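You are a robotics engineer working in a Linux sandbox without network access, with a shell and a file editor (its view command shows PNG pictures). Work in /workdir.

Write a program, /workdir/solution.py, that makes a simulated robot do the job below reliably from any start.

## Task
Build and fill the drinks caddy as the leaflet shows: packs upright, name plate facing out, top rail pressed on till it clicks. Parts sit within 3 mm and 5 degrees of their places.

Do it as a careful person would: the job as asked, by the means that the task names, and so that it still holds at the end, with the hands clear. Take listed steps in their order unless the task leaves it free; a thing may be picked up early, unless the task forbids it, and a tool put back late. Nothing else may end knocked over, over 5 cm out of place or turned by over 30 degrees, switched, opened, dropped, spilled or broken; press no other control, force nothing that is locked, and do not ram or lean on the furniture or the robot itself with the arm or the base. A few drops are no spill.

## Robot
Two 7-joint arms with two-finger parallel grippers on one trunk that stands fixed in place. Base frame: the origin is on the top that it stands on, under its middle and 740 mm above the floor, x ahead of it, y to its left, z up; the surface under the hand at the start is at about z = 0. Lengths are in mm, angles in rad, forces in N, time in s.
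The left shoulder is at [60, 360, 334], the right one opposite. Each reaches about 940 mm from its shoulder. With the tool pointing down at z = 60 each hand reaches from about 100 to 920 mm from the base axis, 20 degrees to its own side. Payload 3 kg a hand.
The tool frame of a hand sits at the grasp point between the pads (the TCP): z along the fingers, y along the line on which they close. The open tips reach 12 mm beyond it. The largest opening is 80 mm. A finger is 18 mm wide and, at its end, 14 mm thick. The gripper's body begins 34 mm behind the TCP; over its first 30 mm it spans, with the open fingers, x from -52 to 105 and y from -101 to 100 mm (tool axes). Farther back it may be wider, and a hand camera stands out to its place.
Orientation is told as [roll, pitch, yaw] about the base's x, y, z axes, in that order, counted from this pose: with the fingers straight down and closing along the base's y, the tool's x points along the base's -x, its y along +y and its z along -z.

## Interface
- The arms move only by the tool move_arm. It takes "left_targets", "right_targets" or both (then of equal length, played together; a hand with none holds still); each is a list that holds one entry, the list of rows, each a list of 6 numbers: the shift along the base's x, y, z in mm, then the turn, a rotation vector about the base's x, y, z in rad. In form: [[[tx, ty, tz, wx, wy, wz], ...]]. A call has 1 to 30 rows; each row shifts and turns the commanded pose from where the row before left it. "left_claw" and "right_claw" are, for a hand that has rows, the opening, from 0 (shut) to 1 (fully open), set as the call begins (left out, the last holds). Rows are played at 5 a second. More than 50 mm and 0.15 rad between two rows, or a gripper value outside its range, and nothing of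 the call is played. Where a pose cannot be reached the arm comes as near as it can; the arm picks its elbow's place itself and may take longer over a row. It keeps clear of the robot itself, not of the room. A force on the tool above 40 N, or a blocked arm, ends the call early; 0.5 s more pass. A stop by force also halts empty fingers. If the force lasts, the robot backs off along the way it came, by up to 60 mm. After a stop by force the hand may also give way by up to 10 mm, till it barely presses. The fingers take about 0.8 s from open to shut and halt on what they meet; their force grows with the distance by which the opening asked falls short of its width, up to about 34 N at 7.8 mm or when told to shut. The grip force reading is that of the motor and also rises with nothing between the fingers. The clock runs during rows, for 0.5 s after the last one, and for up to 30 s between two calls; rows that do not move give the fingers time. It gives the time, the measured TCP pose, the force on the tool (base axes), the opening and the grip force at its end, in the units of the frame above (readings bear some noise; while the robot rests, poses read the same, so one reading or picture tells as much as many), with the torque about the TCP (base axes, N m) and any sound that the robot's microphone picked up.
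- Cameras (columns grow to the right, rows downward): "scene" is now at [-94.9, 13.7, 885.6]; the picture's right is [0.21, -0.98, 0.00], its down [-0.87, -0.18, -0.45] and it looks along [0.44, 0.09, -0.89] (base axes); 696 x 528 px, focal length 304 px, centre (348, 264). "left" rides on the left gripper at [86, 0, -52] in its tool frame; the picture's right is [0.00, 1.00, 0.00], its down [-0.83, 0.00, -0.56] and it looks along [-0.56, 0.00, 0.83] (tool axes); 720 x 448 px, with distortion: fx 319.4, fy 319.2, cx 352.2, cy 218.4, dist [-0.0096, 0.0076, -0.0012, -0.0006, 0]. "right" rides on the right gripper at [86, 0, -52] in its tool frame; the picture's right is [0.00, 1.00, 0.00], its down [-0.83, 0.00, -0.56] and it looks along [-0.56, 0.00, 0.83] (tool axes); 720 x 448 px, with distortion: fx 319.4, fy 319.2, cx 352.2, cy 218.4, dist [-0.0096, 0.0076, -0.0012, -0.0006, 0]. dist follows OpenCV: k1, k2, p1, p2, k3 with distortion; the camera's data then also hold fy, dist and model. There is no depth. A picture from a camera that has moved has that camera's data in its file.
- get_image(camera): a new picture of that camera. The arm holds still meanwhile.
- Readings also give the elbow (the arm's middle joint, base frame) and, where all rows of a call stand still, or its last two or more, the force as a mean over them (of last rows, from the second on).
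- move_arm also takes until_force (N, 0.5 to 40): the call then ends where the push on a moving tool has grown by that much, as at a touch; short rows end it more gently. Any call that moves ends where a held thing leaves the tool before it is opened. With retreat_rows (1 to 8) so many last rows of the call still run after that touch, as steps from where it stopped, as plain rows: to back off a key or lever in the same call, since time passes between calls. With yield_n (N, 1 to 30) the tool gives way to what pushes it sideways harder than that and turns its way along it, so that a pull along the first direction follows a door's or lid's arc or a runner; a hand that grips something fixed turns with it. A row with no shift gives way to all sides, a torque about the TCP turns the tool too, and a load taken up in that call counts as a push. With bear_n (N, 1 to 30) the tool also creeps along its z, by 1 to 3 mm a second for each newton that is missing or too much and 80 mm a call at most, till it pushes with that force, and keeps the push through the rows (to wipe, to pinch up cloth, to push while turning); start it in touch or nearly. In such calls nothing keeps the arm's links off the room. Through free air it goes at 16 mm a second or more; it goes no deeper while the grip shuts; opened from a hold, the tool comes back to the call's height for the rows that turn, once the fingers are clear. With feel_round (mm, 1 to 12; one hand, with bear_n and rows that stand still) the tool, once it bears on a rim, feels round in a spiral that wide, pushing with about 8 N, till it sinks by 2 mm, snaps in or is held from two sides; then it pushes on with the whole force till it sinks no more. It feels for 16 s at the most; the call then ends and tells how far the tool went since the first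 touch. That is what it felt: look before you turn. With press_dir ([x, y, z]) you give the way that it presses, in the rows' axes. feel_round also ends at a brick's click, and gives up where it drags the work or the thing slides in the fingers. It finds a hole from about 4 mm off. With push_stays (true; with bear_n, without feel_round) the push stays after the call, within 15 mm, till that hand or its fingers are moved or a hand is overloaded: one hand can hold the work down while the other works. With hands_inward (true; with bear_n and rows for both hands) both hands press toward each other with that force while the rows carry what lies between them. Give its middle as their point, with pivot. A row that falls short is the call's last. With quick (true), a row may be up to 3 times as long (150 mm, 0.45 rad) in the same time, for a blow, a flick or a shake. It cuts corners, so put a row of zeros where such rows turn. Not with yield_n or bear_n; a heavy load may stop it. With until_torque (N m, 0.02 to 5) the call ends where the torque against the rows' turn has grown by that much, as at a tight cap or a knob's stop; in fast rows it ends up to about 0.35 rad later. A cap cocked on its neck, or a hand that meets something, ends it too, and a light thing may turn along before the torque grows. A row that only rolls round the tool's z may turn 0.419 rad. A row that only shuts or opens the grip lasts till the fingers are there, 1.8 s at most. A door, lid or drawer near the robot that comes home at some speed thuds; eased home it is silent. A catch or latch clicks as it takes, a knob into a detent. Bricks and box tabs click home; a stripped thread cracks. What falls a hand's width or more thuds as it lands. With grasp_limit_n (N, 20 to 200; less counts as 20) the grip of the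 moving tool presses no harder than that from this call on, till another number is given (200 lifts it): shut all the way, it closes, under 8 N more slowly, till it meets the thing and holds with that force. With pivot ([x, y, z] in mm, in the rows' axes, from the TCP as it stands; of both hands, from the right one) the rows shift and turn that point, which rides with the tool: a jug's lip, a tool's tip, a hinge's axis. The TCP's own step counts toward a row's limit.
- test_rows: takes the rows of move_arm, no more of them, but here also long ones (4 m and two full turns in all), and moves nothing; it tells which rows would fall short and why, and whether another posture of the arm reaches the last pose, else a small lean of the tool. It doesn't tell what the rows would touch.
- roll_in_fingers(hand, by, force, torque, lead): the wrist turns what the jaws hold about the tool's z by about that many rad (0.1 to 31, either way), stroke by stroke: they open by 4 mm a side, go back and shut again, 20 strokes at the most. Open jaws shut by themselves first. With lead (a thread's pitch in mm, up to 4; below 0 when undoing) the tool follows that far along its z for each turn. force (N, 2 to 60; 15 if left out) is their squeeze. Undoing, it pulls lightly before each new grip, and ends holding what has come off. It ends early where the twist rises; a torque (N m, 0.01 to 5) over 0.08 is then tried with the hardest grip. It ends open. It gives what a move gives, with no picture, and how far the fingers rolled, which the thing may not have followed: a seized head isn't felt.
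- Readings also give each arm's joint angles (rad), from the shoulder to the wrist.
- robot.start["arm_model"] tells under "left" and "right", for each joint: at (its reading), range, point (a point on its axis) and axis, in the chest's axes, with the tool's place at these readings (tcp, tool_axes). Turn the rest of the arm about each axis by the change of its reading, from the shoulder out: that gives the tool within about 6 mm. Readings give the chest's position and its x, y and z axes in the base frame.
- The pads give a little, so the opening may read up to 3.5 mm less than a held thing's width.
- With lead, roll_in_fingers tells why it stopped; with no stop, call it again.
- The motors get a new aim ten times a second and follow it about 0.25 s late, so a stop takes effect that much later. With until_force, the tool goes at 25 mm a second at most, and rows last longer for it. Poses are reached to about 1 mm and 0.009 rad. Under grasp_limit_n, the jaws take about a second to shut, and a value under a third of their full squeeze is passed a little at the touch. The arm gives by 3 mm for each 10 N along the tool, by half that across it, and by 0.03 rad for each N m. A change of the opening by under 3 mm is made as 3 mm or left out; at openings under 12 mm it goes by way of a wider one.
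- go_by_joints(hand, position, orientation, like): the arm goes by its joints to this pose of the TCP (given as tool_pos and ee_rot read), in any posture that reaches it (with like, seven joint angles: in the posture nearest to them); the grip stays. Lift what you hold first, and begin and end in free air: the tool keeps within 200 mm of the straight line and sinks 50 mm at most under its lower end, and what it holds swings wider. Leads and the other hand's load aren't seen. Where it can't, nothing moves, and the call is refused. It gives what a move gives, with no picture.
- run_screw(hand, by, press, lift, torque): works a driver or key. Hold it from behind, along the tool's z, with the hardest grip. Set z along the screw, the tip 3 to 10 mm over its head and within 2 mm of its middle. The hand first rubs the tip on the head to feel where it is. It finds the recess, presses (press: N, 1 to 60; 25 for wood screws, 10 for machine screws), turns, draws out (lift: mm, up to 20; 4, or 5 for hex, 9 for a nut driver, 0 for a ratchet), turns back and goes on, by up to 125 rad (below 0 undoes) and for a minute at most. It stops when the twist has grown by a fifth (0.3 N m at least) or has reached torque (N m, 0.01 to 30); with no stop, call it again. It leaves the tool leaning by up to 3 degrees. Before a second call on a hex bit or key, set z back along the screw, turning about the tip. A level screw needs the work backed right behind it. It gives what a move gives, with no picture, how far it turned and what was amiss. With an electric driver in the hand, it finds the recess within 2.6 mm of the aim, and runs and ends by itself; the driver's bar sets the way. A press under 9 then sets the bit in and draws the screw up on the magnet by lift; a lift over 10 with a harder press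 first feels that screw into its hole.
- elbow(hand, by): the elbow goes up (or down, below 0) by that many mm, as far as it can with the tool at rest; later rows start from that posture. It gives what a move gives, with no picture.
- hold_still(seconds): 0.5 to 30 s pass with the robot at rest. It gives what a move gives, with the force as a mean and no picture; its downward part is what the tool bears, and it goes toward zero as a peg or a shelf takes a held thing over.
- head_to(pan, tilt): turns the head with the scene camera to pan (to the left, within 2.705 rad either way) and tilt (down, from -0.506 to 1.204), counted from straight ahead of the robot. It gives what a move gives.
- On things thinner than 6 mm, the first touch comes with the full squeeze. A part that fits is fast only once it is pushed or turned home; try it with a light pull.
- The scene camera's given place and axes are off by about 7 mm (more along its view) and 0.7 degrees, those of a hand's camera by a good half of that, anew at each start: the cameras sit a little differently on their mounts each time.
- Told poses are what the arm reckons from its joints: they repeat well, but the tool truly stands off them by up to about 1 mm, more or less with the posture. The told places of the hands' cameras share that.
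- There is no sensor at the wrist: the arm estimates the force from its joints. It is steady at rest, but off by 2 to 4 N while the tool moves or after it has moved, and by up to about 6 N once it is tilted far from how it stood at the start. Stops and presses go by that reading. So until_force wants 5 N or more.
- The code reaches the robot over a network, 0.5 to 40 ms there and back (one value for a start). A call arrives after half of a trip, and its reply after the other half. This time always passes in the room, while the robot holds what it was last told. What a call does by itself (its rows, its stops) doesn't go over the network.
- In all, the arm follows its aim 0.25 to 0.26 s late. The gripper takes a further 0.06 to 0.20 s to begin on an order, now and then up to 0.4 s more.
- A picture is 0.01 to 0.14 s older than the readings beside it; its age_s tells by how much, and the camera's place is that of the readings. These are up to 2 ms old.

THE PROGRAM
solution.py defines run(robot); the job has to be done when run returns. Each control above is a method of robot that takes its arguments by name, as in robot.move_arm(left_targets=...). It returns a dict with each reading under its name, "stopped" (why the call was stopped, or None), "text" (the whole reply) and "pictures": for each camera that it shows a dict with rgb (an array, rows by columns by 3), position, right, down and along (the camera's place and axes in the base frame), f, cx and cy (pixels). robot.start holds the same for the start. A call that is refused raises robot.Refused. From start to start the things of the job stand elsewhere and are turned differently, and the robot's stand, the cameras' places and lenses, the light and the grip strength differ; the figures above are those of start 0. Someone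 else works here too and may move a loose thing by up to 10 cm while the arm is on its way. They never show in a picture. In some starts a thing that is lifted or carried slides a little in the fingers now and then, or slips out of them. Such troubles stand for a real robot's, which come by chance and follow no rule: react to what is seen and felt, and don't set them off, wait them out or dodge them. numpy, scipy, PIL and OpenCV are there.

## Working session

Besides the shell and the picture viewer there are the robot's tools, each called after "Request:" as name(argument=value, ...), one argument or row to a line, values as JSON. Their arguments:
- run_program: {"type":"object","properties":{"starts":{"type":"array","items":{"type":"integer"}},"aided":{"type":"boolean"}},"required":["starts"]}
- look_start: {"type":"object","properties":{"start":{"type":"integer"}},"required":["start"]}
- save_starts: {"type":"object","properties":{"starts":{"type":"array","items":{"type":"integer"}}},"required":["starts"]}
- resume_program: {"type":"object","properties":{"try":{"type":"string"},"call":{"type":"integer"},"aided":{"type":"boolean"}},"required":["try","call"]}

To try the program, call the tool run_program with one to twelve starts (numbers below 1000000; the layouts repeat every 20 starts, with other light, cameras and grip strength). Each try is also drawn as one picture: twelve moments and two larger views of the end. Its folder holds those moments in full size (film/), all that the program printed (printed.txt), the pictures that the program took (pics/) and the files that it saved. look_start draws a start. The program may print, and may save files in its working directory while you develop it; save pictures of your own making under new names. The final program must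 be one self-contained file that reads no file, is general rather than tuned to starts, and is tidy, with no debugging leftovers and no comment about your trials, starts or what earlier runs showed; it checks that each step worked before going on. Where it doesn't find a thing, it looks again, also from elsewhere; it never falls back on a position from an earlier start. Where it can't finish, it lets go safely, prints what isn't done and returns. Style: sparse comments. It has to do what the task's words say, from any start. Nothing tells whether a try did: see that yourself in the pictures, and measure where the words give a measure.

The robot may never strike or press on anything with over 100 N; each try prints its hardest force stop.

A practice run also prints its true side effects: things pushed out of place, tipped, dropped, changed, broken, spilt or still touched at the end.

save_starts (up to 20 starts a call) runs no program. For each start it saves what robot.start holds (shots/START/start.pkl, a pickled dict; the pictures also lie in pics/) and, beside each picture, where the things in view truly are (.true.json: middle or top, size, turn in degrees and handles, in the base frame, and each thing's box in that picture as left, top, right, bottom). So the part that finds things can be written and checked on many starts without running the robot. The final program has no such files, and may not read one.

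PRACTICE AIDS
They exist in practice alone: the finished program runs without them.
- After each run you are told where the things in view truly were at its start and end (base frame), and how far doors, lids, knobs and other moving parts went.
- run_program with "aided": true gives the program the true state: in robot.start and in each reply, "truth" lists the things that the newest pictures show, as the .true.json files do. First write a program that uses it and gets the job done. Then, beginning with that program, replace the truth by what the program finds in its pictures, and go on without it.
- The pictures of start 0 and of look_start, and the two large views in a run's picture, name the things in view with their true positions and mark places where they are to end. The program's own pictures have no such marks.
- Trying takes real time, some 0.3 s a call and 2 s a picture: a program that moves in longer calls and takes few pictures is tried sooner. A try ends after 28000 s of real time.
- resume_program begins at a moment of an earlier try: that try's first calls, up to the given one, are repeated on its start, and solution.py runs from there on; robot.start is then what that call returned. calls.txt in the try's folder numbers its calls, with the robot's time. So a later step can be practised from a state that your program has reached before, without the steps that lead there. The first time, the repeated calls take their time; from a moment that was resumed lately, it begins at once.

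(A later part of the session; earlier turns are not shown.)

```bash
cd /workdir; sed -n '646,712p' runs/033_start208/log.txt | grep -v lag | sed 's/stops so far.*//' | cut -c1-170; sed -n '305,320p' runs/033_start208/log.txt | grep -v lag| sed 's/stops so far.*//' | cut -c1-200; for s in 200 201 202 203 204 205 206 207 208 209; do echo -n "$s "; grep -E "claw': 0.0\}" runs/033_start$s/log.txt | grep -o "w 2[45][.0-9]* gf [0-9.]*" | head -1; done; grep -l "HANDOVER from" runs/0[23]*/log.txt | wc -l
```

```text
[281 632s r1267] close on coffee left [ 503.1 -143.2   22.2   54.   -89.9  126.4] grasp [  11.6    0.    25.     0.    78.5 -180. ] 
[282 634s r1270]     move_arm l 4 {'until_force': 10} p [528.2, -143.0, 46.1] F [0.6, 1.1, 0.4] w 37.1 gf 0.0  
[283 635s r1272]     move_arm l 4 {'until_force': 10} p [528.4, -143.4, 34.5] F [0.4, 1.6, -0.1] w 37.1 gf 0.0  
[284 636s r1273]     move_arm l 1 {'left_claw': 0.0} p [528.4, -143.4, 34.6] F [0.3, 1.6, 0.0] w 25.2 gf 42.6  
[284 636s r1273] closed True [  11.7    0.    25.     0.    78.6 -180. ]
[285 638s r1277]     move_arm l 4 {} p [527.7, -142.6, 74.5] F [1.5, 0.9, -0.3] w 25.2 gf 43.5  
[285 638s r1277] taken True
[285 638s r1277] HANDOVER from left coffee [  11.7    0.    25.     0.    78.6 -180. ]
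[286 642s r1290]     move_arm l 15 {} p [559.1, -189.6, 201.1] F [2.0, 0.2, -0.8] w 25.2 gf 43.4  
[287 644s r1294]     go_by_joints l 0 {'hand': 'left'} p [559.6, -189.8, 201.2] F [1.4, 0.0, -1.6] w 25.2 gf 43.0  
[288 645s r1295]     move_arm l 1 {} p [559.6, -189.6, 200.8] F [1.6, 0.0, -1.6] w 25.2 gf 43.6  
[289 645s r1297] grasp coffee pic 66 sup 0.82 change in tool [-0.13 -0.02 -0.02 -0.02 -0.18 -0.11] at [ 558.5 -168.3  182.6   35.6  -71.7   50.8] 
[290 650s r1307]     move_arm r 20 {'right_claw': 0.47} p [557.6, -269.8, 224.2] F [1.4, -0.2, 2.0] w 37.1 gf 0.0  
[291 651s r1311]     go_by_joints r 0 {'hand': 'right'} p [557.6, -269.6, 224.8] F [2.4, 0.3, 1.6] w 37.1 gf 0.0  
[292 652s r1312]     move_arm r 1 {} p [557.6, -269.8, 224.6] F [2.3, 0.3, 1.6] w 37.1 gf 0.1  
[293 652s r1314] close on coffee right [ 558.3 -167.7  183.    36.   -72.    50. ] grasp [  0.    0.   72.  180.  -21.8 180. ] 
[294 654s r1317]     move_arm r 4 {'until_force': 10} p [556.4, -246.2, 208.4] F [2.8, 0.1, 2.7] w 37.1 gf 0.1  
[295 655s r1319]     move_arm r 4 {'until_force': 10} p [555.2, -237.7, 200.9] F [2.6, -1.3, 2.8] w 37.1 gf 0.0  
[296 656s r1321]     move_arm r 1 {'right_claw': 0.0} p [555.2, -237.7, 200.9] F [1.9, -1.4, 2.9] w 22.1 gf 42.6  
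[296 656s r1321] closed True [ -0.6   0.   72.5 180.  -21.6 180. ]
[296 656s r1321] let go coffee on base [-312.9  354.6  183.    36.   -71.8 -127.9]
[297 657s r1324]     move_arm l 1 {'left_claw': 0.47} p [559.6, -189.8, 200.7] F [1.6, -0.1, -1.0] w 37.1 gf 0.0  heard: crack | 
[298 659s r1327]     move_arm l 4 {} p [567.9, -172.7, 236.7] F [0.9, 0.3, -1.7] w 37.1 gf 0.0  
[299 666s r1345]     move_arm l 26 {} p [471.5, 741.7, 274.4] F [0.8, 1.8, 0.6] w 37.1 gf 0.0  
[300 668s r1350]     go_by_joints l 0 {'hand': 'left'} p [471.4, 741.4, 274.5] F [0.0, 2.5, -0.5] w 37.1 gf 0.0  
[301 669s r1352]     move_arm l 1 {} p [471.6, 741.2, 274.4] F [0.0, 2.4, -0.6] w 37.1 gf 0.1  
[302 675s r1369]     move_arm r 26 {} p [283.2, 171.3, 182.0] F [0.7, 0.2, 1.2] w 21.8 gf 43.2  
[303 676s r1374]     go_by_joints r 0 {'hand': 'right'} p [283.2, 171.6, 181.9] F [-0.8, -0.1, 1.7] w 21.8 gf 42.6  
[304 677s r1376]     move_arm r 1 {} p [283.3, 171.5, 181.7] F [-0.7, -0.1, 1.5] w 21.8 gf 42.9  
[305 677s r1378] grasp coffee pic 68 sup 0.62 change in tool [-0.13 -1.65  0.16 -0.07  0.11  0.09] at [283.9 170.2 109.2   0.1  -0.2  -1.8] 
[305 677s r1378] spot base pic 68 True sup 0.83 [255.8 195.6  -0.2   0.    0.  178.3] moved [-0.65  0.05  0.16  0.    0.   -0.01] 
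[306 680s r1385]     move_arm r 7 {'until_force': 10} p [282.6, 173.3, 148.6] F [-0.9, 0.5, 2.3] w 21.8 gf 42.6  
[306 680s r1385] align from [ 0.12 -0.08 -7.29 -0.03  0.21  0.1 ]
[307 681s r1389]     move_arm r 5 {} p [282.6, 173.7, 141.1] F [-0.5, 0.0, 2.5] w 21.8 gf 43.2  
[307 681s r1389] align to [ 0.12 -0.48  0.21 -0.03  0.21 -0.01]
[308 685s r1400]     move_arm r 17 {'until_force': 12} p [282.5, 174.1, 91.1] F [-1.2, -3.9, 12.3] w 21.8 gf 42.3  
[308 685s r1400] crept to [ -27.8   22.4   18.8   -0.2   -0.  -180. ]
[308 685s r1400] let go coffee on base [ -27.8   22.4   18.8   -0.2   -0.  -180. ]
[309 686s r1404]     move_arm r 1 {'right_claw': 0.35} p [282.6, 174.0, 91.1] F [0.4, -1.4, 2.1] w 28.6 gf 0.2  
[310 688s r1406]     move_arm r 4 {} p [282.1, 173.6, 127.0] F [1.4, 0.0, 1.1] w 28.6 gf 0.1  
[311 688s r1409] spot base pic 69 True sup 0.76 [255.8 195.6   0.2   0.    0.  178.3] moved [ 0.02 -0.06  0.37  0.    0.   -0.01] 
[144 312s r625] spot base pic 42 True sup 0.61 [257.  195.7   0.3   0.    0.  178.2] moved [-0.11 -0.11 -0.27  0.    0.    0.  ] 
[144 312s r626] align from [ 1.11 -0.24  0.74  0.02 -2.5   0.06]
[145 314s r630]     move_arm l 5 {} p [258.7, 195.3, 72.5] F [0.1, 1.4, -1.8] w 15.6 gf 42.8  
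[146 316s r633]     move_arm l 5 {} p [258.0, 195.5, 72.5] F [1.0, 1.0, -1.1] w 15.6 gf 43.0  
[147 317s r637]     move_arm l 5 {} p [258.1, 195.2, 73.0] F [1.1, 1.6, -1.2] w 15.6 gf 42.8  
[147 317s r637] align to [ 0.28 -0.04 -0.44  0.16  0.08 -0.07]
[148 320s r644]     move_arm l 10 {'until_force': 7} p [259.6, 194.9, 58.9] F [0.9, 0.2, 4.7] w 15.6 gf 43.5 STOP in row 10 (left hand): the force on the tool passed its limit at 45 N (the readings ar
[148 320s r644] crept to [ -4.1   0.3  13.8  -0.2  -2.5 179.8]
[149 323s r652]     move_arm l 12 {'until_force': 14} p [256.5, 194.6, 54.7] F [3.5, 0.4, 2.2] w 15.6 gf 42.5 STOP in row 11 (left hand): touch 
[149 323s r652] crept to [  0.8   0.7   9.6  -0.1  -0.2 179.9]
[149 323s r652] let go middle wall on base [  0.8   0.7   9.6  -0.1  -0.2 179.9]
200 w 25.0 gf 35.9
201 w 25.3 gf 31.1
202 w 25.1 gf 34.2
203 w 25.3 gf 33.3
204 w 25.1 gf 43.0
205 w 25.1 gf 41.0
206 w 25.2 gf 39.1
207 w 25.3 gf 31.3
208 w 25.2 gf 42.5
209 w 25.1 gf 42.7
45
```

```bash
cd /workdir; sed -n '/^\[170 /,/^\[280 /p' runs/033_start202/log.txt | grep -v -E "lag|STRAIGHTEN|go_by_joints" | grep -E "STOP|crept|let go|sits|spot base|align to|CHECKED|TAKE|PRINT|lean|LEAN" | cut -c1-200; ls runs/033_start202/*.jpg | sed 's/.*\///' | awk -F_ '{print}' | sed -n '1,60p' | tr '\n' ' '
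```

```text
[174 425s r923] spot base pic 48 True sup 0.73 [245.3  75.1   0.7   0.    0.   -5.5] moved [-0.97 -0.06  0.11  0.    0.   -0.16] 
[176 431s r937] spot base pic 49 True sup 0.62 [245.3  75.1   0.9   0.    0.   -5.2] moved [-0.01  0.05  0.13  0.    0.    0.21] 
[177 432s r941] align to [ 0.12  0.04  0.29 -0.01  0.01  0.1 ]
[178 435s r946] crept to [  3.  -40.9  12.2  -0.1   2.1 179.9]
[179 438s r953]     move_arm r 12 {'until_force': 14} p [238.6, 34.3, 65.3] F [4.0, -0.4, 1.8] w 5.4 gf 33.9 STOP in row 12 (right hand): touch 
[179 438s r953] crept to [ -0.1 -41.    9.4  -0.2   0.3 179.6]
[179 438s r953] let go long side on base [ -0.1 -41.    9.4  -0.2   0.3 179.6]
[183 442s r961] spot base pic 50 True sup 0.70 [243.4  75.3   0.    0.    0.   -5.7] moved [-1.97  0.2  -0.82  0.    0.   -0.5 ] 
[183 442s r962] sits long side True pic 50 lost False [0. 0. 0. 0. 0. 0.]
[183 442s r962] CHECKED long side True 
[183 442s r964] TAKE middle wall left [365.6 399.6  10.   -0.1  -0.1  92.8] grasp [  0.    0.   44.  180.  -11.5 180. ] w 16.0 cost 3.1 goal [243.4  75.3  10.    0.    0.   -5.7]
[208 515s r1227] TAKE middle wall left [351.3 400.6  10.5   0.4  -0.1  93.9] grasp [  0.    0.   44.  180.  -11.5 180. ] w 16.0 cost 2.3 goal [243.4  75.3  10.    0.    0.   -5.7]
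[218 562s r1299] spot base pic 63 True sup 0.62 [243.5  74.8   0.4   0.    0.   -5.5] moved [ 0.09 -0.57  0.4   0.    0.    0.21] 
[220 568s r1317] spot base pic 64 True sup 0.40 [243.7  74.8   0.5   0.    0.   -5.6] moved [ 0.23  0.06  0.04  0.    0.   -0.11] 
[222 571s r1325] align to [ 0.28  0.55 -0.01  0.1  -0.04  0.24]
[223 574s r1333]     move_arm l 10 {'until_force': 7} p [245.2, 74.2, 58.1] F [-0.3, 1.3, 1.4] w 15.9 gf 33.7 STOP in row 10 (left hand): touch 
[223 574s r1333] crept to [ 2.7 -0.1 13.8 -0.1 -2.1 -0.1]
[224 576s r1344]     move_arm l 12 {'until_force': 14} p [243.3, 73.7, 54.5] F [3.9, 2.9, -0.4] w 15.9 gf 33.9 STOP in row 12 (left hand): touch 
[224 576s r1344] crept to [-0.8 -0.8 10.2 -0.1  0.1 -0. ]
[224 576s r1344] let go middle wall on base [-0.8 -0.8 10.2 -0.1  0.1 -0. ]
[228 582s r1357] spot base pic 65 True sup 0.68 [242.8  74.3   0.7   0.    0.   -5.4] moved [-0.87 -0.54  0.17  0.    0.    0.21] 
[228 582s r1357] sits middle wall True pic 65 lost False [0. 0. 0. 0. 0. 0.]
[228 582s r1357] CHECKED middle wall True 
[228 582s r1387] TAKE divider right [ 223.6 -153.8   10.4    0.1   -0.1   90.3] grasp [ 23.    0.   41.5 180.  -11.5 180. ] w 6.0 cost 2.7 goal [298.6  69.   18.7   0.    0.   84.6]
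[241 633s r1468] spot base pic 67 True sup 0.65 [242.5  75.5   0.6   0.    0.   -5.8] moved [-0.36  1.19 -0.09  0.    0.   -0.41] 
[241 633s r1468] leans pic 67 []
[246 641s r1488] align to [-0.28 -0.01 -0.2  -0.12 -0.14 -0.03]
[247 644s r1498]     move_arm r 19 {'until_force': 12} p [301.0, 96.4, 77.0] F [1.1, 4.4, 1.6] w 5.4 gf 34.0 STOP in row 15 (right hand): touch 
[247 644s r1498] crept to [56.1  3.6 35.  -0.1 -0.5 90. ]
[249 650s r1515]     move_arm r 12 {'until_force': 12} p [301.6, 98.6, 71.9] F [0.2, 2.4, 0.0] w 5.4 gf 33.8 STOP in row 7 (right hand): touch 
[249 650s r1515] crept to [56.5  5.6 30.1 -0.1 -0.1 90. ]
[249 650s r1515] let go divider on base [56.5  5.6 30.1 -0.1 -0.1 90. ]
[253 654s r1525] spot base pic 68 True sup 0.60 [243.   75.7   1.3   0.    0.   -6. ] moved [ 0.55  0.23  0.68  0.    0.   -0.19] 
[253 654s r1525] sits divider False pic 68 lost False [ 0.04  3.43 11.89  0.6  -0.39 -0.48]
[255 656s r1532] spot base pic 69 True sup 0.58 [242.3  76.1  -0.3   0.    0.   -6. ] moved [-0.75  0.39 -1.54  0.    0.    0.02] 
[255 656s r1532] sits divider True pic 69 lost False [0. 0. 0. 0. 0. 0.]
[255 656s r1532] CHECKED divider True 
[255 656s r1556] TAKE divider right [ 224.6 -293.9   10.4    0.1    0.    90.3] grasp [ 23.    0.   41.5 180.  -45.8 180. ] w 6.0 cost 9.1 goal [242.3  76.1  17.7   0.    0.  -96. ]
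[264 698s r1634] spot base pic 71 True sup 0.48 [242.4  75.8   0.7   0.    0.   -5.9] moved [ 0.12 -0.31  0.97  0.    0.    0.12] 
[264 698s r1635] leans pic 71 []
[267 703s r1646] align to [-0.09 -0.01  0.36 -0.05 -0.15  0.07]
[268 706s r1656]     move_arm r 20 {'until_force': 12} p [239.7, 52.9, 82.0] F [2.0, -0.7, 1.2] w 5.4 gf 34.4 STOP in row 14 (right hand): touch 
[268 706s r1656] crept to [ -0.2   0.4  40.1  -0.2  -0.1 -90.2]
[272 712s r1672] align to [-0.1  -0.02  0.16 -0.03  0.08 -0.26]
[273 716s r1683]     move_arm r 20 {'until_force': 12} p [240.2, 53.9, 82.0] F [0.2, 1.1, 1.3] w 5.4 gf 33.9 STOP in row 14 (right hand): touch 
[273 716s r1683] crept to [  0.2   1.5  40.1   0.1  -0.  -89.8]
[276 720s r1696] align to [ 0.12 -0.2   0.26  0.09  0.15 -0.12]
[277 722s r1700]     move_arm r 20 {'until_force': 12} p [239.5, 51.0, 104.9] F [0.7, 1.1, 1.9] w 5.4 gf 33.8 STOP in row 6 (right hand): touch 
[277 722s r1700] crept to [ -0.1  -1.5  63.    0.1  -0.1 -89.8]
[279 724s r1706] PRINT Trying again: it stopped 50 mm above its place
o022_spot_nameplate.jpg o023_spot_berry.jpg o024_grasp_berry.jpg o025_spot_berry.jpg o026_spot_nameplate.jpg o027_grasp_nameplate.jpg o027_spot_base.jpg o028_grasp_nameplate.jpg o028_spot_base.jpg o029_sits_nameplate.jpg o029_spot_base.jpg o030_spot_nameplate.jpg o031_spot_longside.jpg o032_grasp_longside.jpg o032_spot_base.jpg o033_grasp_longside.jpg o033_spot_base.jpg o034_sits_longside.jpg o034_spot_base.jpg o035_spot_longside.jpg o040_again_longside.jpg o041_spot_longside.jpg o042_grasp_longside.jpg o043_pass_longside.jpg o044_grasp_longside.jpg o047_grasp_longside.jpg o048_grasp_longside.jpg o048_spot_base.jpg o049_grasp_longside.jpg o049_spot_base.jpg o050_sits_longside.jpg o050_spot_base.jpg o051_spot_middlewall.jpg o056_again_middlewall.jpg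 o061_again_toprail.jpg o062_spot_middlewall.jpg o063_grasp_middlewall.jpg o063_spot_base.jpg o064_grasp_middlewall.jpg o064_spot_base.jpg o065_sits_middlewall.jpg o065_spot_base.jpg o066_spot_divider.jpg o067_grasp_divider.jpg o067_spot_base.jpg o068_sits_divider.jpg o068_spot_base.jpg o069_sits_divider.jpg o069_spot_base.jpg o070_spot_divider.jpg o071_grasp_divider.jpg o071_spot_base.jpg o073_grasp_divider.jpg o074_grasp_divider.jpg o074_spot_base.jpg o076_grasp_divider.jpg o077_grasp_divider.jpg o077_spot_base.jpg o079_grasp_divider.jpg o080_grasp_divider.jpg 
```

```bash
cd /workdir; cat dev/pm.py | head -30; python3 dev/pm.py 033_202:65,67,68,69; for f in runs/0[23]*/log.txt; do grep -A22 -E "HANDOVER from (left|right) (berry|coffee|chai|malt|orange|cocoa|lemon|mint)" $f | grep -E "claw': 0.0\}" | grep -o "w [.0-9]* gf [0-9.]*" | head -1; done | sort -k4 -n | tail -8
```

```text
import sys,glob,os,argparse
from PIL import Image, ImageDraw
a=argparse.ArgumentParser(); a.add_argument('items',nargs='*'); a.add_argument('-c',type=int,default=2); a.add_argument('-s',type=float,default=1)
a=a.parse_args(); ims=[]
for it in a.items:
    d,ks=it.split(':'); d=glob.glob('runs/'+d.replace('_','_start'))[0]
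    files=[f for f in sorted(glob.glob(d+'/pics/*_[lr]*.png'),key=lambda f:int(os.path.basename(f).split('_')[0])) if '/000_' not in f]
    for k in ks.split(','):
        im=Image.open(files[int(k)-1]).convert('RGB').rotate(180); im=im.resize((int(im.width*a.s),int(im.height*a.s)),Image.LANCZOS)
        ImageDraw.Draw(im).text((3,3),it.split(':')[0]+' #'+k,fill=(255,255,0)); ims.append(im)
w,h=ims[0].size; M=Image.new('RGB',(w*a.c,h*((len(ims)+a.c-1)//a.c)))
for i,im in enumerate(ims): M.paste(im,((i%a.c)*w,(i//a.c)*h))
M.save('v/m.png')
w 23.8 gf 39.2
w 43.3 gf 39.4
w 22.4 gf 39.8
w 43.2 gf 40.9
w 23.8 gf 41.2
w 43.0 gf 41.3
w 23.3 gf 42.4
w 22.1 gf 42.6
```

View /workdir/v/m.png

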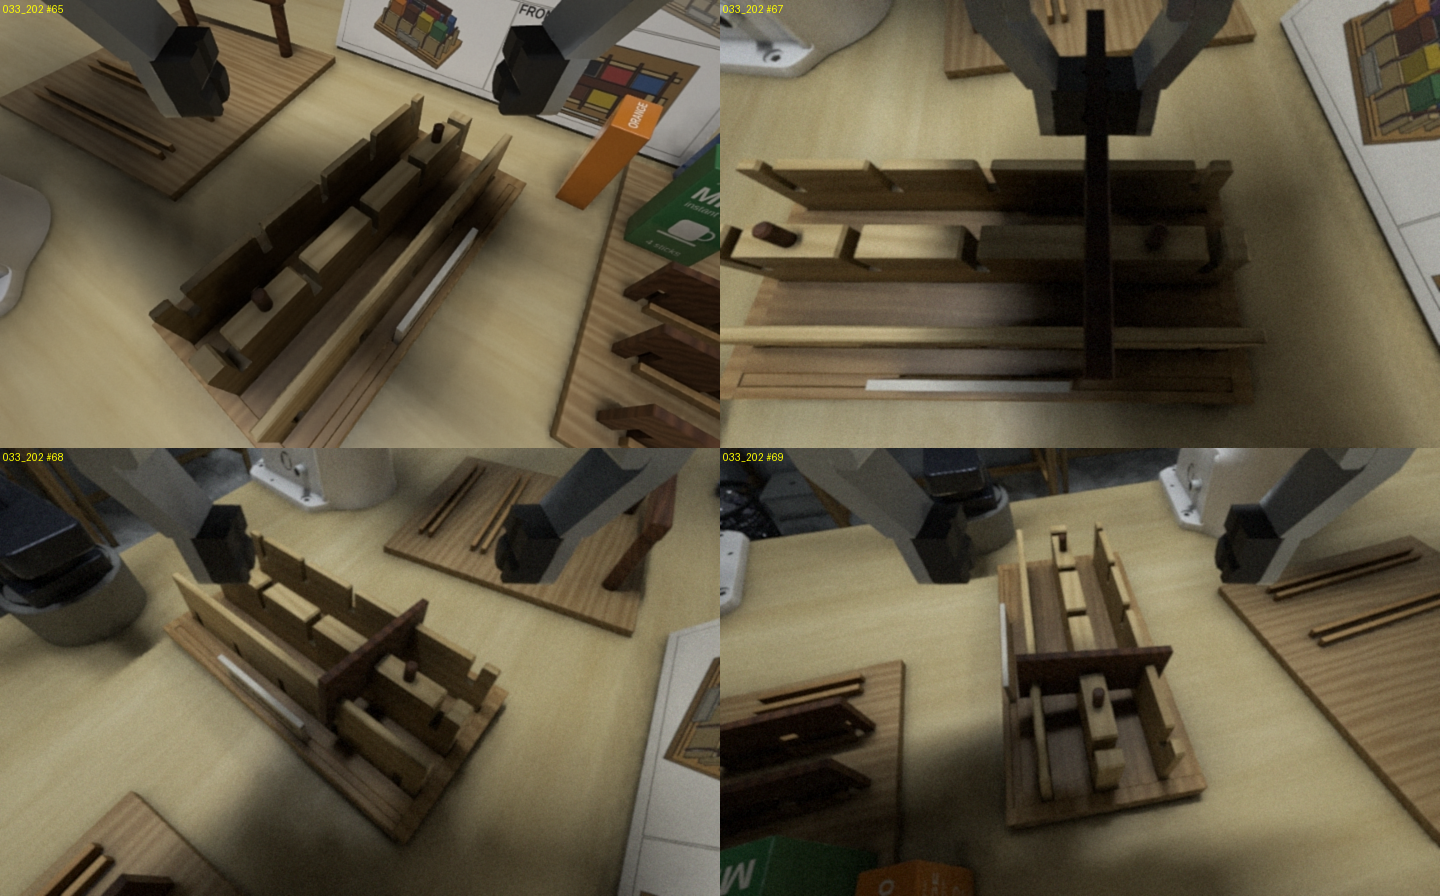

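```bash
cd /workdir; python3 dev/pm.py 033_202:36,37,38,39,40,41 -c 3 -s 0.7; cat src/c_vision.py | sed -n 60,227p; grep -n "def head_down" -A6 src/*.py; sed -n 80,140p dev/dbg.py | grep -n "_views" | cut -c1-220; cat dev/dv.py | head -30
```

```text
        return free

    def sees(self, points, screens=()):
        """Which points lie in the picture and behind neither the fingers nor a (shape, pose) of screens."""
        uv = self.project(points)
        ok = self.frames(uv)
        if self.free is not None:
            ok[ok] = self.free[tuple(np.rint(uv[ok]).astype(int).T[::-1])]
        for shape, T in [*self.fingers, *screens]:
            back = inv(T)
            ok[ok] = ~hidden(apply(back, self.camera[:3, 3]), apply(back, points[ok]), shape.boxes - GROW * 0.6)
        return ok


class Edges:
    """Contrast profiles across the visible edges of a shape, in one view."""
    STEP = 0.5

    def __init__(self, view, shape, T, reach, screens=()):
        R, camera = T[:3, :3], view.camera
        e = shape.outline(apply(inv(T), camera[:3, 3]))
        a, b = apply(T, e[:, :3]), apply(T, e[:, 3:6])
        ray = camera[:3, 3] - (a + b) / 2
        ray /= norm(ray)[:, None]
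        facing = np.stack([(ray * (e[:, k:k + 3] @ R.T)).sum(1) for k in (6, 9)], 1)
        along = view.project(b) - view.project(a)
        ok = (facing.max(1) > 0.05) & (norm(along) > 2.5)
        ok &= view.sees(np.vstack([a, b]), [(shape, T), *screens]).reshape(2, -1).all(0)
        self.view, self.index, self.count = view, np.flatnonzero(ok), ok.sum()
        if not self.count:
            return
        e, a, b, along, facing = e[ok], a[ok], b[ok], along[ok], facing[ok]
        self.points, self.weight = (a + b) / 2, np.minimum(norm(along), 20) / 20
        runs = np.abs(e[:, 3:6] - e[:, :3]).argmax(1)
        totals = np.bincount(runs, self.weight)
        self.share = self.weight * np.minimum(np.sqrt(totals.max() / totals[runs]), 4)
        normal = along[:, ::-1] * (1, -1) / norm(along)[:, None]
        c = apply(inv(camera), self.points)
        slope = normal * view.f / c[:, 2:]
        self.slope = np.c_[slope, -(slope * c[:, :2]).sum(1) / c[:, 2]] @ camera[:3, :3].T

        self.half = int(reach / self.STEP) + 2
        offsets = np.arange(-self.half - 2, self.half + 3) * self.STEP
        spots = view.project(a[:, None] + (b - a)[:, None] * np.linspace(0.05, 0.95, 9)[:, None])
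        colour = view.sample(spots[:, :, None] + normal[:, None, None] * offsets[:, None]).mean(1)
        change = (colour[:, 4:] + colour[:, 3:-1] - colour[:, 1:-3] - colour[:, :-4]) / 3
        change /= colour.mean(2, keepdims=True).mean(1, keepdims=True) + 12
        grey = change.mean(2)
        tint = norm(change - grey[..., None])
        outward = np.array([(self.slope * (e[:, k:k + 3] @ R.T)).sum(1) for k in (6, 9)])
        self.outward, self.bulge = np.sign(outward).mean(0), outward.sum(0)
        sign = (-e[:, 12] * np.sign(outward[1]) * (facing[:, 0] > 0.05))[:, None]
        grey = np.where(sign == 0, grey, np.maximum(grey * sign, 0))
        self.contrast = np.hypot(grey, np.where(sign == 0, 1.0, 0.5) * tint)
        self.response = self.contrast ** 2 / (self.contrast ** 2 + 0.04 ** 2)
        self.crest = self.response * (self.contrast / (cv2.dilate(self.contrast, np.ones((1, 9))) + 1e-6)) ** 2

    def jacobian(self, origin):
        return np.c_[self.slope, np.cross(self.points - origin, self.slope)]

    def score(self, origin, twists, slack):
        """Summed edge evidence, within slack pixels, with the shape moved by each twist."""
        crest = cv2.GaussianBlur(cv2.dilate(self.crest, np.ones((1, 2 * int(slack) + 1))), (0, 1), slack + 0.3)
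        k = np.rint(twists @ self.jacobian(origin).T / self.STEP).astype(int)
        return crest[np.arange(self.count), np.clip(k + self.half, 0, 2 * self.half)] @ self.share

    def match(self, spread):
        """Offset in pixels to the likeliest contrast peak of each edge, and that peak's response."""
        c = self.contrast
        at = np.arange(1 - self.half, self.half) * self.STEP
        peak = (c[:, 1:-1] >= c[:, :-2]) & (c[:, 1:-1] > c[:, 2:])
        merit = peak * np.sqrt(c[:, 1:-1]) * np.exp(-0.5 * (at / spread) ** 2)
        k, rows = merit.argmax(1), np.arange(self.count)
        lo, mid, hi = c[rows, k], c[rows, k + 1], c[rows, k + 2]
        fine = np.clip(0.5 * (lo - hi) / np.minimum(lo - 2 * mid + hi, -1e-9), -0.5, 0.5)
        return at[k] + fine * self.STEP, self.response[rows, k + 1] * peak[rows, k]

    def equations(self, origin, spread):
        """Normal equations for the shape's twist about origin, allowing for a blurred outline and the told pose's error."""
        offset, response = self.match(spread)
        w = np.sqrt(self.weight * self.share) * response * np.maximum(1 - (offset / (2 * spread)) ** 2, 0) ** 2 / PIXEL_NOISE ** 2
        J = self.jacobian(origin)
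        N, noise = np.c_[J, self.outward, self.bulge], np.r_[POSE_NOISE, BLUR_NOISE, SURFACE_NOISE]
        shared = (J.T * w) @ N @ np.linalg.inv((N.T * w) @ N + np.diag(noise ** -2.0))
        K = (J.T - shared @ N.T) * w
        return K @ J, K @ offset


def edges_in(views, shape, T, reach, screens=()):
    return [edges for edges in (Edges(view, shape, T, reach, screens) for view in views) if edges.count > 2]


def support(views, shape, T, screens=(), swell=0):
    """The share of the shape's visible edges that the pictures bear out, with its outline up to swell steps off."""
    found, total = edges_in(views, shape, T, 3, screens), 0
    for e in found:
        crest = cv2.dilate(e.crest, np.ones((1, 3)))
        total += max(crest[np.arange(e.count), e.half + (k * e.outward).astype(int)] @ e.share for k in range(-swell, swell + 1))
    return total / (sum(e.share.sum() for e in found) + 1.5)


def snap(views, shape, T, spans, screens=(), axes=np.eye(3)):
    """T moved to where the edges agree best, within spans (a twist's six limits, in axes)."""
    spans, turn = np.array(spans, float), np.kron(np.eye(2), axes)
    found = edges_in(views, shape, T, 0, screens)
    if not found:
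        return T
    pace = np.abs(np.vstack([edges.jacobian(T[:3, 3]) for edges in found]) @ turn)
    found = edges_in(views, shape, T, np.percentile(pace @ spans, 90) + 3, screens)
    pace = np.percentile(pace, 95, axis=0)
    slack = 0.8
    while np.prod(2 * np.ceil(spans * pace / slack) + 1) > 4000:
        slack *= 1.15
    counts = np.ceil(spans * pace / slack)
    cell, best = spans / np.maximum(counts, 1), np.zeros((1, 6))
    while True:
        grid = np.stack(np.meshgrid(*[np.arange(-n, n + 1) for n in counts]), -1).reshape(-1, 6)
        twists = np.unique((best[:, None] + grid * cell).reshape(-1, 6).round(6), axis=0)
        score = sum(edges.score(T[:3, 3], twists @ turn.T, slack) for edges in found)
        score *= 1 - 0.04 * norm(twists / (spans + 1e-9)) ** 2
        best = twists[np.argsort(-score)[:max(8, 2000 // 3 ** np.count_nonzero(spans))]]
        if slack < 1:
            return nudged(T, turn @ best[0])
        slack, cell, counts = slack / 2, cell / 2, np.minimum(counts, 1)


def fit(views, shape, T, sigmas=RESTING, screens=(), spreads=(2, 1.3, 1), prior=None, axes=np.eye(3)):
    """The pose that suits the edges best; sigmas (in axes) tell how far it may lie from the prior."""
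    prior = T if prior is None else prior
    turn = np.kron(np.eye(2), axes)
    stiffness = turn @ np.diag(np.asarray(sigmas) ** -2.0) @ turn.T
    for spread in spreads:
        H, g = stiffness.copy(), stiffness @ gap(T, prior)
        for edges in edges_in(views, shape, T, 2 * spread + 1, screens):
            h, pull = edges.equations(T[:3, 3], spread)
            H, g = H + h, g + pull
        T = nudged(T, np.linalg.solve(H, g))
    return T


def calibrate(arm, views, thing):
    """Finds how the hand's camera truly sits, together with the pose of a resting thing."""
    shape, prior = thing.shape, thing.T
    stiffness = np.r_[MOUNT_NOISE, RESTING] ** -2.0
    for spans in ((16, 16, 12, 0, 0, 0.04), (7, 7, 5, 0, 0, 0.02), (4, 4, 3, 0, 0, 0.01), None, None, None):
        H, g = np.diag(stiffness), stiffness * np.r_[gap(arm.mount_error, np.eye(4)), gap(thing.T, prior)]
        for view in views:
            T = thing.T
            if spans:
                T = fit([view], shape, snap([view], shape, T, spans), (5, 5, 5, 0.01, 0.01, 0.02))
            if support([view], shape, T) < 0.45:
                continue
            h, pull = Edges(view, shape, T, 3).equations(T[:3, 3], 1)
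            R, arm_of_turn = view.camera[:3, :3], T[:3, 3] - view.camera[:3, 3]
            A = np.c_[-np.kron(np.eye(2), R), np.eye(6)]
            A[:3, 3:6] = -np.cross(R.T, arm_of_turn).T
            H, g = H + A.T @ h @ A, g + A.T @ (pull + h @ gap(thing.T, T))
        step = np.linalg.solve(H, g)
        arm.mount_error = arm.mount_error @ pose(step[:3], rot(step[3:6]))
        thing.T = nudged(thing.T, step[6:])


def pad_offset(views, width):
    """Where the middle between the pads shows in the tool's axes. The mean of the views blurs all else away."""
    blend, pads = copy.copy(views[0]), pads_shape(width)
    blend.rgb, blend.fingers = np.mean([view.rgb for view in views], 0), []
    T = fit([blend], pads, snap([blend], pads, blend.tool, (3, 3, 3, 0, 0, 0)), (3, 3, 3, 0.002, 0.002, 0.002))
    return (inv(blend.tool) @ T)[:3, 3] * (support([blend], pads, T) > 0.5)
src/b_parts.py:171:def head_down(shape):
src/b_parts.py-172-    return pose((0, 0, shape.hi[2]), rot(EY * PI))
src/b_parts.py-173-
src/b_parts.py-174-
src/b_parts.py-175-def finger_boxes(width):
src/b_parts.py-176-    """Both fingers in the tool's axes, as stacked boxes."""
src/b_parts.py-177-    steps = ((12, 2, 0, 15), (2, -7, 0, 18), (-7, -20, 7, 23), (-20, -40, 10, 27))
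2:_views = {}
6:    _views[v.pic] = dict(side=s.side, T=s.T, mount=s.mount, mount_error=s.mount_error, width=s.width, doubt=s.doubt, held=s.held and s.held.name, grasp=s.grasp, call=D.calls, truth=D.truth,
import json,glob,os,sys,pickle,time
from PIL import Image
np.set_printoptions(precision=3,suppress=True,linewidth=170)
class FakeArm:
    def __init__(s,start,hand):
        p=start['pictures'][hand]
        ax=Rotation.from_matrix(np.array([p[k] for k in ('right','down','along')]).T).as_matrix()
        tool=pose(start[hand+'_tool_pos'],Rotation.from_euler('xyz',start[hand+'_ee_rot']).as_matrix()@np.diag([-1.,1,-1]))
        s.mount=inv(tool)@pose(p['position'],ax); s.mount_error=np.eye(4); s.width=80.; s.doubt=6.; s.name=hand
def loadpic(f):
    d=json.load(open(f.replace('.png','.json'))); d['rgb']=np.array(Image.open(f).convert('RGB')); return d
def getview(run,i,arms,width=80):
    f=glob.glob(f'{run}/pics/{i:03d}_[lr]*.png')[0]; h=f.split('_')[-1][:-4]
    arms[h].width=width
    v=View(loadpic(f),arms[h]); v.file=f; return v
def draw(v,items,scale=2,screens=(),gamma=0.8,crop=None):
    im=(255*(v.rgb/255)**gamma).astype(np.uint8); im=cv2.resize(im,None,fx=scale,fy=scale,interpolation=cv2.INTER_CUBIC)
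    for shape,T in items:
        E=Edges(v,shape,T,4,screens)
        if not E.count: continue
        off,r=E.match(1.5); ed=shape.outline(apply(inv(T),v.camera[:3,3]))
        for k,o,rr in zip(E.index,off,r):
            uv=(v.project(apply(T,ed[k,:6].reshape(2,3)))+.5)*scale-.5
            col=(0,255,0) if abs(o)<0.7 and rr>.3 else (255,255,0) if abs(o)<1.5 and rr>.3 else (255,0,0)
            m=uv.mean(0); uv=m+(uv-m)*0.6
            cv2.line(im,tuple((uv[0]*16).astype(int)),tuple((uv[1]*16).astype(int)),col,1,cv2.LINE_AA,4)
    return np.ascontiguousarray(im[::-1,::-1])
def save(ims,f='v/a.png',cols=2):
    h=max(i.shape[0] for i in ims); w=max(i.shape[1] for i in ims)
    M=np.zeros((h*((len(ims)+cols-1)//cols),w*cols,3),np.uint8)
```

View /workdir/v/m.png

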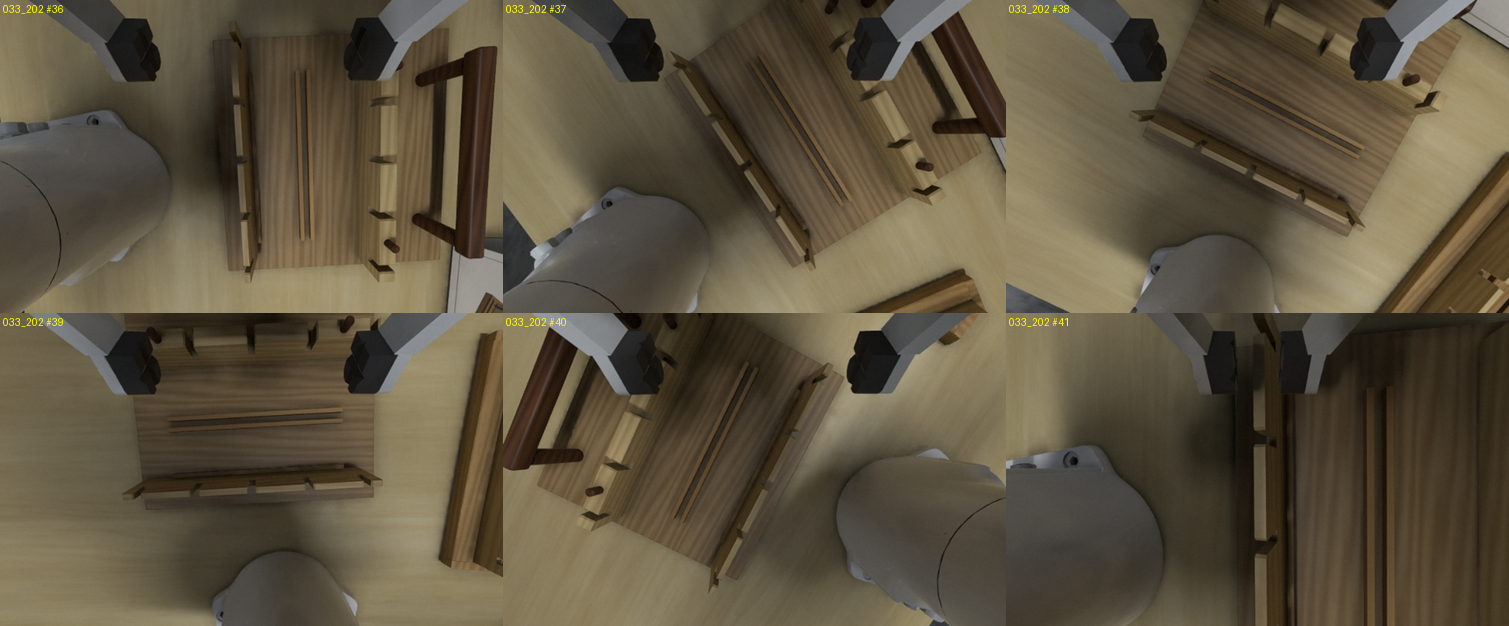

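```bash
cd /workdir; sed -n '/^def polish/,/^def tint_of/p' src/d_search.py | head -150; grep -n "_views" dev/dbg.py | cut -c1-240; ls runs/033_start202/*.pkl | tr '\n' ' '; grep -E "grasp long side|spot long side|pass " runs/033_start202/log.txt | cut -c1-150
```

```text
def polish(views, shape, T, screens, may_lean):
    """The pose near T that the pictures bear out best, after its support."""
    T = fit(views, shape, snap(views, shape, T, (3, 3, 1.5, 0, 0, 0.02), screens), RESTING, screens)
    score = support(views, shape, T, screens)
    if may_lean and score > 0.35:
        turn = 18 / np.max(shape.hi - shape.lo)
        leant = fit(views, shape, snap(views, shape, T, (3, 3, 3, turn, turn, turn), screens), ANYHOW, screens)
        if support(views, shape, leant, screens) > score + 0.05:
            return support(views, shape, leant, screens), leant
    return score, T


def search(views, shape, region, count, floors, rests, screens):
    """Up to count poses where the pictures show the shape, apart from the screens and each other, after their supports."""
    rough = [fit(views, shape, T, spreads=(3, 2, 1.3, 1)) for floor in floors for R in rests
             for T in candidates(views, shape, floor, region, 2 * count + 2, R)]
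    kept = []
    for T in sorted(rough, key=lambda T: -support(views, shape, T)):
        if len(kept) < count and not overlaps(shape, T, kept) and not buried(shape, T, screens):
            kept.append((shape, T))
    found = [polish(views, shape, T, [*screens, *kept[:k], *kept[k + 1:]], len(rests) > 1) for k, (_, T) in enumerate(kept)]
    found.sort(key=lambda item: -item[0])
    return [(score, T) for k, (score, T) in enumerate(found)
            if not overlaps(shape, T, [(shape, better) for _, better in found[:k]], 3) and not buried(shape, T, screens)]


def unclaimed(view, screens, printed):
    """The view without the pixels that show the fingers, an edge of a screen or any of a screen with a printed shape."""
    free = view.unmasked()
    for shape, T in screens:
        if shape in printed:
            points = view.project(apply(T, np.random.default_rng(0).uniform(shape.lo, shape.hi, (2000, 3))))
            if view.frames(points).any():
                cv2.fillConvexPoly(free, cv2.convexHull(points[view.frames(points)].astype(np.int32)), 0)
        edges = shape.outline(apply(inv(T), view.camera[:3, 3]))[Edges(view, shape, T, 0, screens).index, :6]
        cv2.polylines(free, view.project(apply(T, edges.reshape(-1, 2, 3))).round().astype(np.int32), False, 0, 3)
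    view = copy.copy(view)
    view.free = free
    return view


def along_lines(view, strength, ends):
    """The mean strength along lines in a picture, given by their ends."""
    kind = np.rint(np.arctan2(*(ends[:, 1] - ends[:, 0]).T) / PI * DIRECTIONS).astype(int) % DIRECTIONS
    uv = np.linspace(ends[:, 0], ends[:, 1], 9)
    column, row = np.moveaxis(np.clip(uv, 0, view.size - 1).astype(int), -1, 0)
    return np.sqrt(strength[kind, row, column] / 255 * view.frames(uv)).mean(0) ** 2


def segments(view, strength):
    """The straight edges of a picture, as the rays to their two ends."""
    grey = np.log(view.rgb.mean(2) / 12 + 1) * 82
    ends = cv2.createLineSegmentDetector().detect(grey.astype(np.uint8))[0].reshape(-1, 2, 2)
    ends = ends[(norm(ends[:, 1] - ends[:, 0]) > 12) & (along_lines(view, strength, ends) > 0.1)]
    return np.insert((ends - view.centre) / view.f, 2, 1, axis=2) @ view.camera[:3, :3].T


def straight_edges(views, strengths):
    """The ends of edges in space, the clearest first: for each edge of a picture, the one that all views bear out best."""
    strengths = [np.array([cv2.dilate(ridge, np.ones((2, 2))) for ridge in strength]) for strength in strengths]
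    cameras, found, merits = [(view.camera[:3, 3], segments(view, s)) for view, s in zip(views, strengths)], [], []
    for a, rays in cameras:
        b = np.vstack([np.tile(b, (len(theirs), 1)) for b, theirs in cameras if b is not a])
        theirs = np.vstack([theirs for b, theirs in cameras if b is not a])
        normals = np.cross(theirs[:, 0], theirs[:, 1])
        ends = a + np.moveaxis((normals * (b - a)).sum(1) / (rays @ normals.T), 2, 1)[..., None] * rays[:, None]
        middles = ends.mean(2) - b
        between = (np.cross(theirs[:, 0], middles) * np.cross(middles, theirs[:, 1])).sum(2) > 0
        ok, merit = between & ((ends[..., 2] > -4) & (ends[..., 2] < 160)).all(2), np.zeros(between.shape)
        merit[ok] = sum(along_lines(view, strength, view.project(ends[ok])) for view, strength in zip(views, strengths))
        found.append(ends[np.arange(len(ends)), merit.argmax(1)])
        merits.append(merit.max(1))
    found = np.vstack(found)
    return found[np.argsort(-np.hstack(merits) ** 2 * np.sqrt(np.minimum(norm(found[:, 1] - found[:, 0]), 60)))]


def unexplained(edges, region, known, count):
    """The first edges in a region that differ from each other and belong to none of the known solids."""
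    lo, hi = np.array([*region, (2.5, 130)]).T
    edges, kept = edges[((edges > lo) & (edges < hi)).all((1, 2))], []
    while len(edges) and len(kept) < count:
        dots = solids(np.repeat(np.linspace(*edges[0], 3)[:, None], 2, 1), np.eye(4))
        if separations(dots, known, 5).max() > 2:
            kept.append(edges[0])
        edges = edges[np.minimum(norm(edges - edges[0]).max(1), norm(edges - edges[0, ::-1]).max(1)) > 8]
    return kept


def poses_along(shape, a, b):
    """The poses above the table that put one of the shape's long edges on the line from a to b."""
    lo, hi = body_of(shape)
    k, length = (hi - lo).argmax(), norm(b - a)
    axis, corners = np.eye(3)[k], np.where(CORNERS > 0, hi, lo)
    starts = [corner + axis * slide for corner in corners[CORNERS[:, k] <= 0] for slide in np.arange(-3, hi[k] - lo[k] - length + 7, 4)]
    line_up = Rotation.align_vectors([b - a], [axis])[0].as_matrix()
    rolled = np.array([pose(a, line_up @ rot(axis * roll)) for roll in np.arange(0, 2 * PI, 0.15)])
    poses = (rolled[:, None] @ np.reshape([pose(-start) for start in starts], (-1, 4, 4))).reshape(-1, 4, 4)
    return poses[(poses[:, 2, :3] @ corners.T).min(1) + poses[:, 2, 3] > -2.5]


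def search_fallen(views, shape, region, screens):
    """Poses, at any slant, where unclaimed views may show the shape."""
    if len(views) < 3:
        return []
    known = np.vstack([solids(other.boxes, T) for other, T in screens])
    strengths, count = [ridges(view.rgb) * view.free for view in views], 15 + np.ptp(region[0]) / 18
    poses = [poses_along(shape, *ends) for ends in unexplained(straight_edges(views, strengths), region, known, count)]
    if not sum(map(len, poses)):
        return []
    lo, hi = body_of(shape)
    sway = np.r_[2.5, 2.5, 2.5, 4 / np.maximum(norm((hi - lo) * (1 - np.eye(3))), 40)]
    return [fit(views, shape, T, ANYHOW, screens, (3, 2, 1.3, 1, 1))
            for T in hunt(views, strengths, shape, np.vstack(poses), sway, 20) if not buried(shape, T, screens)]


def patches(views, shape, T, axis, side, screens):
    """One face of a block as each view shows it: colours at about 2 mm, which of them are seen, and how squarely."""
    half = (shape.hi - shape.lo) / 2
    spans = [np.linspace(2 - h, h - 2, int(h)) for h in np.delete(half, axis)]
    grid = np.insert(np.stack(np.meshgrid(*spans, indexing="ij"), -1), axis, side * half[axis], -1)
    points = apply(T, grid + shape.lo + half)
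    for view in views:
        ray = view.camera[:3, 3] - points.mean((0, 1))
        facing = side * ray @ T[:3, axis] / norm(ray)
        if facing > 0.25:
            seen = view.sees(points.reshape(-1, 3), screens).reshape(points.shape[:2])
            if seen.mean() > 0.3:
                yield view.sample(view.project(points)), seen, facing


def tint_of(views, T, screens):
81:_views = {}
85:    _views[v.pic] = dict(side=s.side, T=s.T, mount=s.mount, mount_error=s.mount_error, width=s.width, doubt=s.doubt, held=s.held and s.held.name, grasp=s.grasp, call=D.calls, truth=D.truth,
179:    D.n += 1; dump(s, 'state_%04d.pkl' % D.calls); dump(_views, 'views.pkl')
194:    dump(_views, 'views.pkl'); log('END')
runs/033_start202/state_0055.pkl runs/033_start202/state_0092.pkl runs/033_start202/state_0115.pkl runs/033_start202/state_0132.pkl runs/033_start202/state_0183.pkl runs/033_start202/state_0228.pkl runs/033_start202/state_0255.pkl runs/033_start202/state_0461.pkl runs/033_start202/views.pkl [97 233s r482] spot long side pic 31 True sup 0.83 [295.8 396.3  10.2  -0.   -0.   92.9] moved [ 0.16  0.27  0.29 -0.02  0.07  0.03] 
[105 246s r514] grasp long side pic 32 sup 0.75 change in tool [-0.03  0.09 -0.05  0.03  0.02 -0.26] at [250.4 116.4 140.1   0.   -0.2  -5.3] 
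[107 252s r528] grasp long side pic 33 sup 0.80 change in tool [-0.   -0.03 -0.02  0.02 -0.    0.05] at [250.2 115.9  27.6  -0.   -0.2  -5.3] 
[117 271s r566] spot long side pic 35 True sup 0.86 [230.9 393.6  10.1   0.1  -0.   92.9] moved [ 0.74  0.96  0.54  0.05 -0.16  0.07] 
[134 322s r680] spot long side pic 41 True sup 0.81 [222.5 397.8  58.4 171.4  -0.1 -87.1] moved [-0.04  0.46 -0.1   0.   -0.16  0.02] 
[140 335s r713] grasp long side pic 42 sup 0.85 change in tool [ 0.36 -0.27 -0.12  0.02 -0.03 -0.26] at [ 356.4  -24.9  202.8  -53.8   49.6 -143.7] 
[154 360s r775] grasp long side pic 44 sup 0.52 change in tool [-0.09  0.22  0.04  0.03  0.16 -0.1 ] at [242.7  35.1 140.2  -0.2  -0.3 174.9] 
[167 404s r881] grasp long side pic 47 sup 0.62 change in tool [-1.   -0.24 -0.18 -0.11  0.07  0.3 ] at [ 542.2 -148.9  167.9   43.8  -40.3   55. ] 
[174 425s r923] grasp long side pic 48 sup 0.54 change in tool [-0.89  0.06  0.15 -0.01  0.19 -0.02] at [243.2  34.2 140.1  -0.1  -0.2 174.8] 
[176 431s r937] grasp long side pic 49 sup 0.57 change in tool [ 0.29 -0.01  0.02 -0.07 -0.09  0.06] at [240.6  35.   26.8  -0.2  -0.2 174.7] 
```

```bash
cd /workdir; sed -n '/^class Shape/,/^def hidden/p' src/a_geom.py | head -75; sed -n '/^def body_of/,/^def head_down/p' src/b_parts.py | head -30; sed -n 81,87p dev/dbg.py | cut -c1-330; sed -n 30,70p dev/dv.py; grep -H -E "found again" runs/0[23]*/log.txt | grep -E "truth (long side|dark div|thick)" | wc -l; grep -n "find_again" dev/dbg.py | cut -c1-100; grep -A5 "wrapm(Scene, 'find_again')\|'find_again'" dev/dbg.py | cut -c1-260
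```

```text
class Shape:
    """Solid boxes and the edges that show in a picture, in a part's own axes."""

    def __init__(self, boxes):
        self.boxes = np.array(boxes, float)
        self.lo, self.hi = self.boxes[:, 0].min(0), self.boxes[:, 1].max(0)
        self.edges, self.posts = np.zeros((0, 13)), []

    def edge(self, a, b, face, other, bright=0):
        """An edge between two faces; bright is 1 where `face` is the brighter side, -1 where darker."""
        a, b = np.array(a, float), np.array(b, float)
        cuts = np.linspace(a, b, int(np.ceil(norm(b - a) / 12)) + 1)
        rows = [np.r_[p, q, face, other, bright] for p, q in zip(cuts, cuts[1:])]
        self.edges = np.vstack([self.edges, rows])

    def rim(self, x, y, z, up=1, hole=False, bright=0, trim=0.8):
        """The four edges round a level rectangle."""
        out = -1 if hole else 1
        for i, s in enumerate((-out, out)):
            self.edge((x[0] + trim, y[i], z), (x[1] - trim, y[i], z), up * EZ, s * EY, bright)
            self.edge((x[i], y[0] + trim, z), (x[i], y[1] - trim, z), up * EZ, s * EX, bright)

    def uprights(self, x, y, z, notch=False):
        for (i, sx), (j, sy) in itertools.product(enumerate((-1, 1)), repeat=2):
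            self.edge((x[i], y[j], z[0]), (x[i], y[j], z[1]), sy * EY, (-sx if notch else sx) * EX)

    def outline(self, eye):
        """The edges, and the flanks of the dark round posts as seen from eye."""
        rows = [self.edges]
        for x, radius, z0, z1 in self.posts:
            toward = np.r_[eye[0] - x, eye[1], 0]
            near = min(radius / norm(toward), 0.9)
            toward /= norm(toward)
            cuts = np.linspace(z0, z1, int((z1 - z0) / 12) + 2)
            for side in (-1, 1):
                out = toward * near + side * np.cross(EZ, toward) * np.sqrt(1 - near ** 2)
                p = x * EX + radius * out
                rows.append([np.r_[p + a * EZ, p + b * EZ, toward, out, -1] for a, b in zip(cuts, cuts[1:])])
        return np.vstack(rows)
def body_of(shape):
    """The corners of a part's main block, without pegs and posts."""
    lo, hi = shape.lo.copy(), shape.hi.copy()
    lo[2], hi[2] = BODY_HEIGHTS.get(shape, (lo[2], hi[2]))
    return lo, hi


def head_down(shape):
_views = {}
@wrapm(Arm, 'look')
def _(o, s):
    v = o(s); v.pic = D.pics; D.last = v
    _views[v.pic] = dict(side=s.side, T=s.T, mount=s.mount, mount_error=s.mount_error, width=s.width, doubt=s.doubt, held=s.held and s.held.name, grasp=s.grasp, call=D.calls, truth=D.truth,
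        things=[(t.name, [k for k, x in SHAPES.items() if x is t.shape][0], t.T, t.home, t.lost) for t in D.job.things])
    return v
    M=np.zeros((h*((len(ims)+cols-1)//cols),w*cols,3),np.uint8)
    for k,i in enumerate(ims): M[(k//cols)*h:(k//cols)*h+i.shape[0],(k%cols)*w:(k%cols)*w+i.shape[1]]=i
    Image.fromarray(M).save(f)
69
165:@wrapm(Job, 'find_again')
@wrapm(Job, 'find_again')
def _(o, s, thing):
    log('FIND AGAIN', thing.name, P(thing.T)); o(s, thing); log('found again', P(thing.T), nearest(thing), 'lost:', [t.name for t in s.things if t.lost]); overlay('again_' + thing.name, D.last, [(thing.shape, thing.T)], s.screens(thing))
@wrapm(Job, 'go')
def _(o, s, arm, target, *a, **k):
    try: return o(s, arm, target, *a, **k)
```

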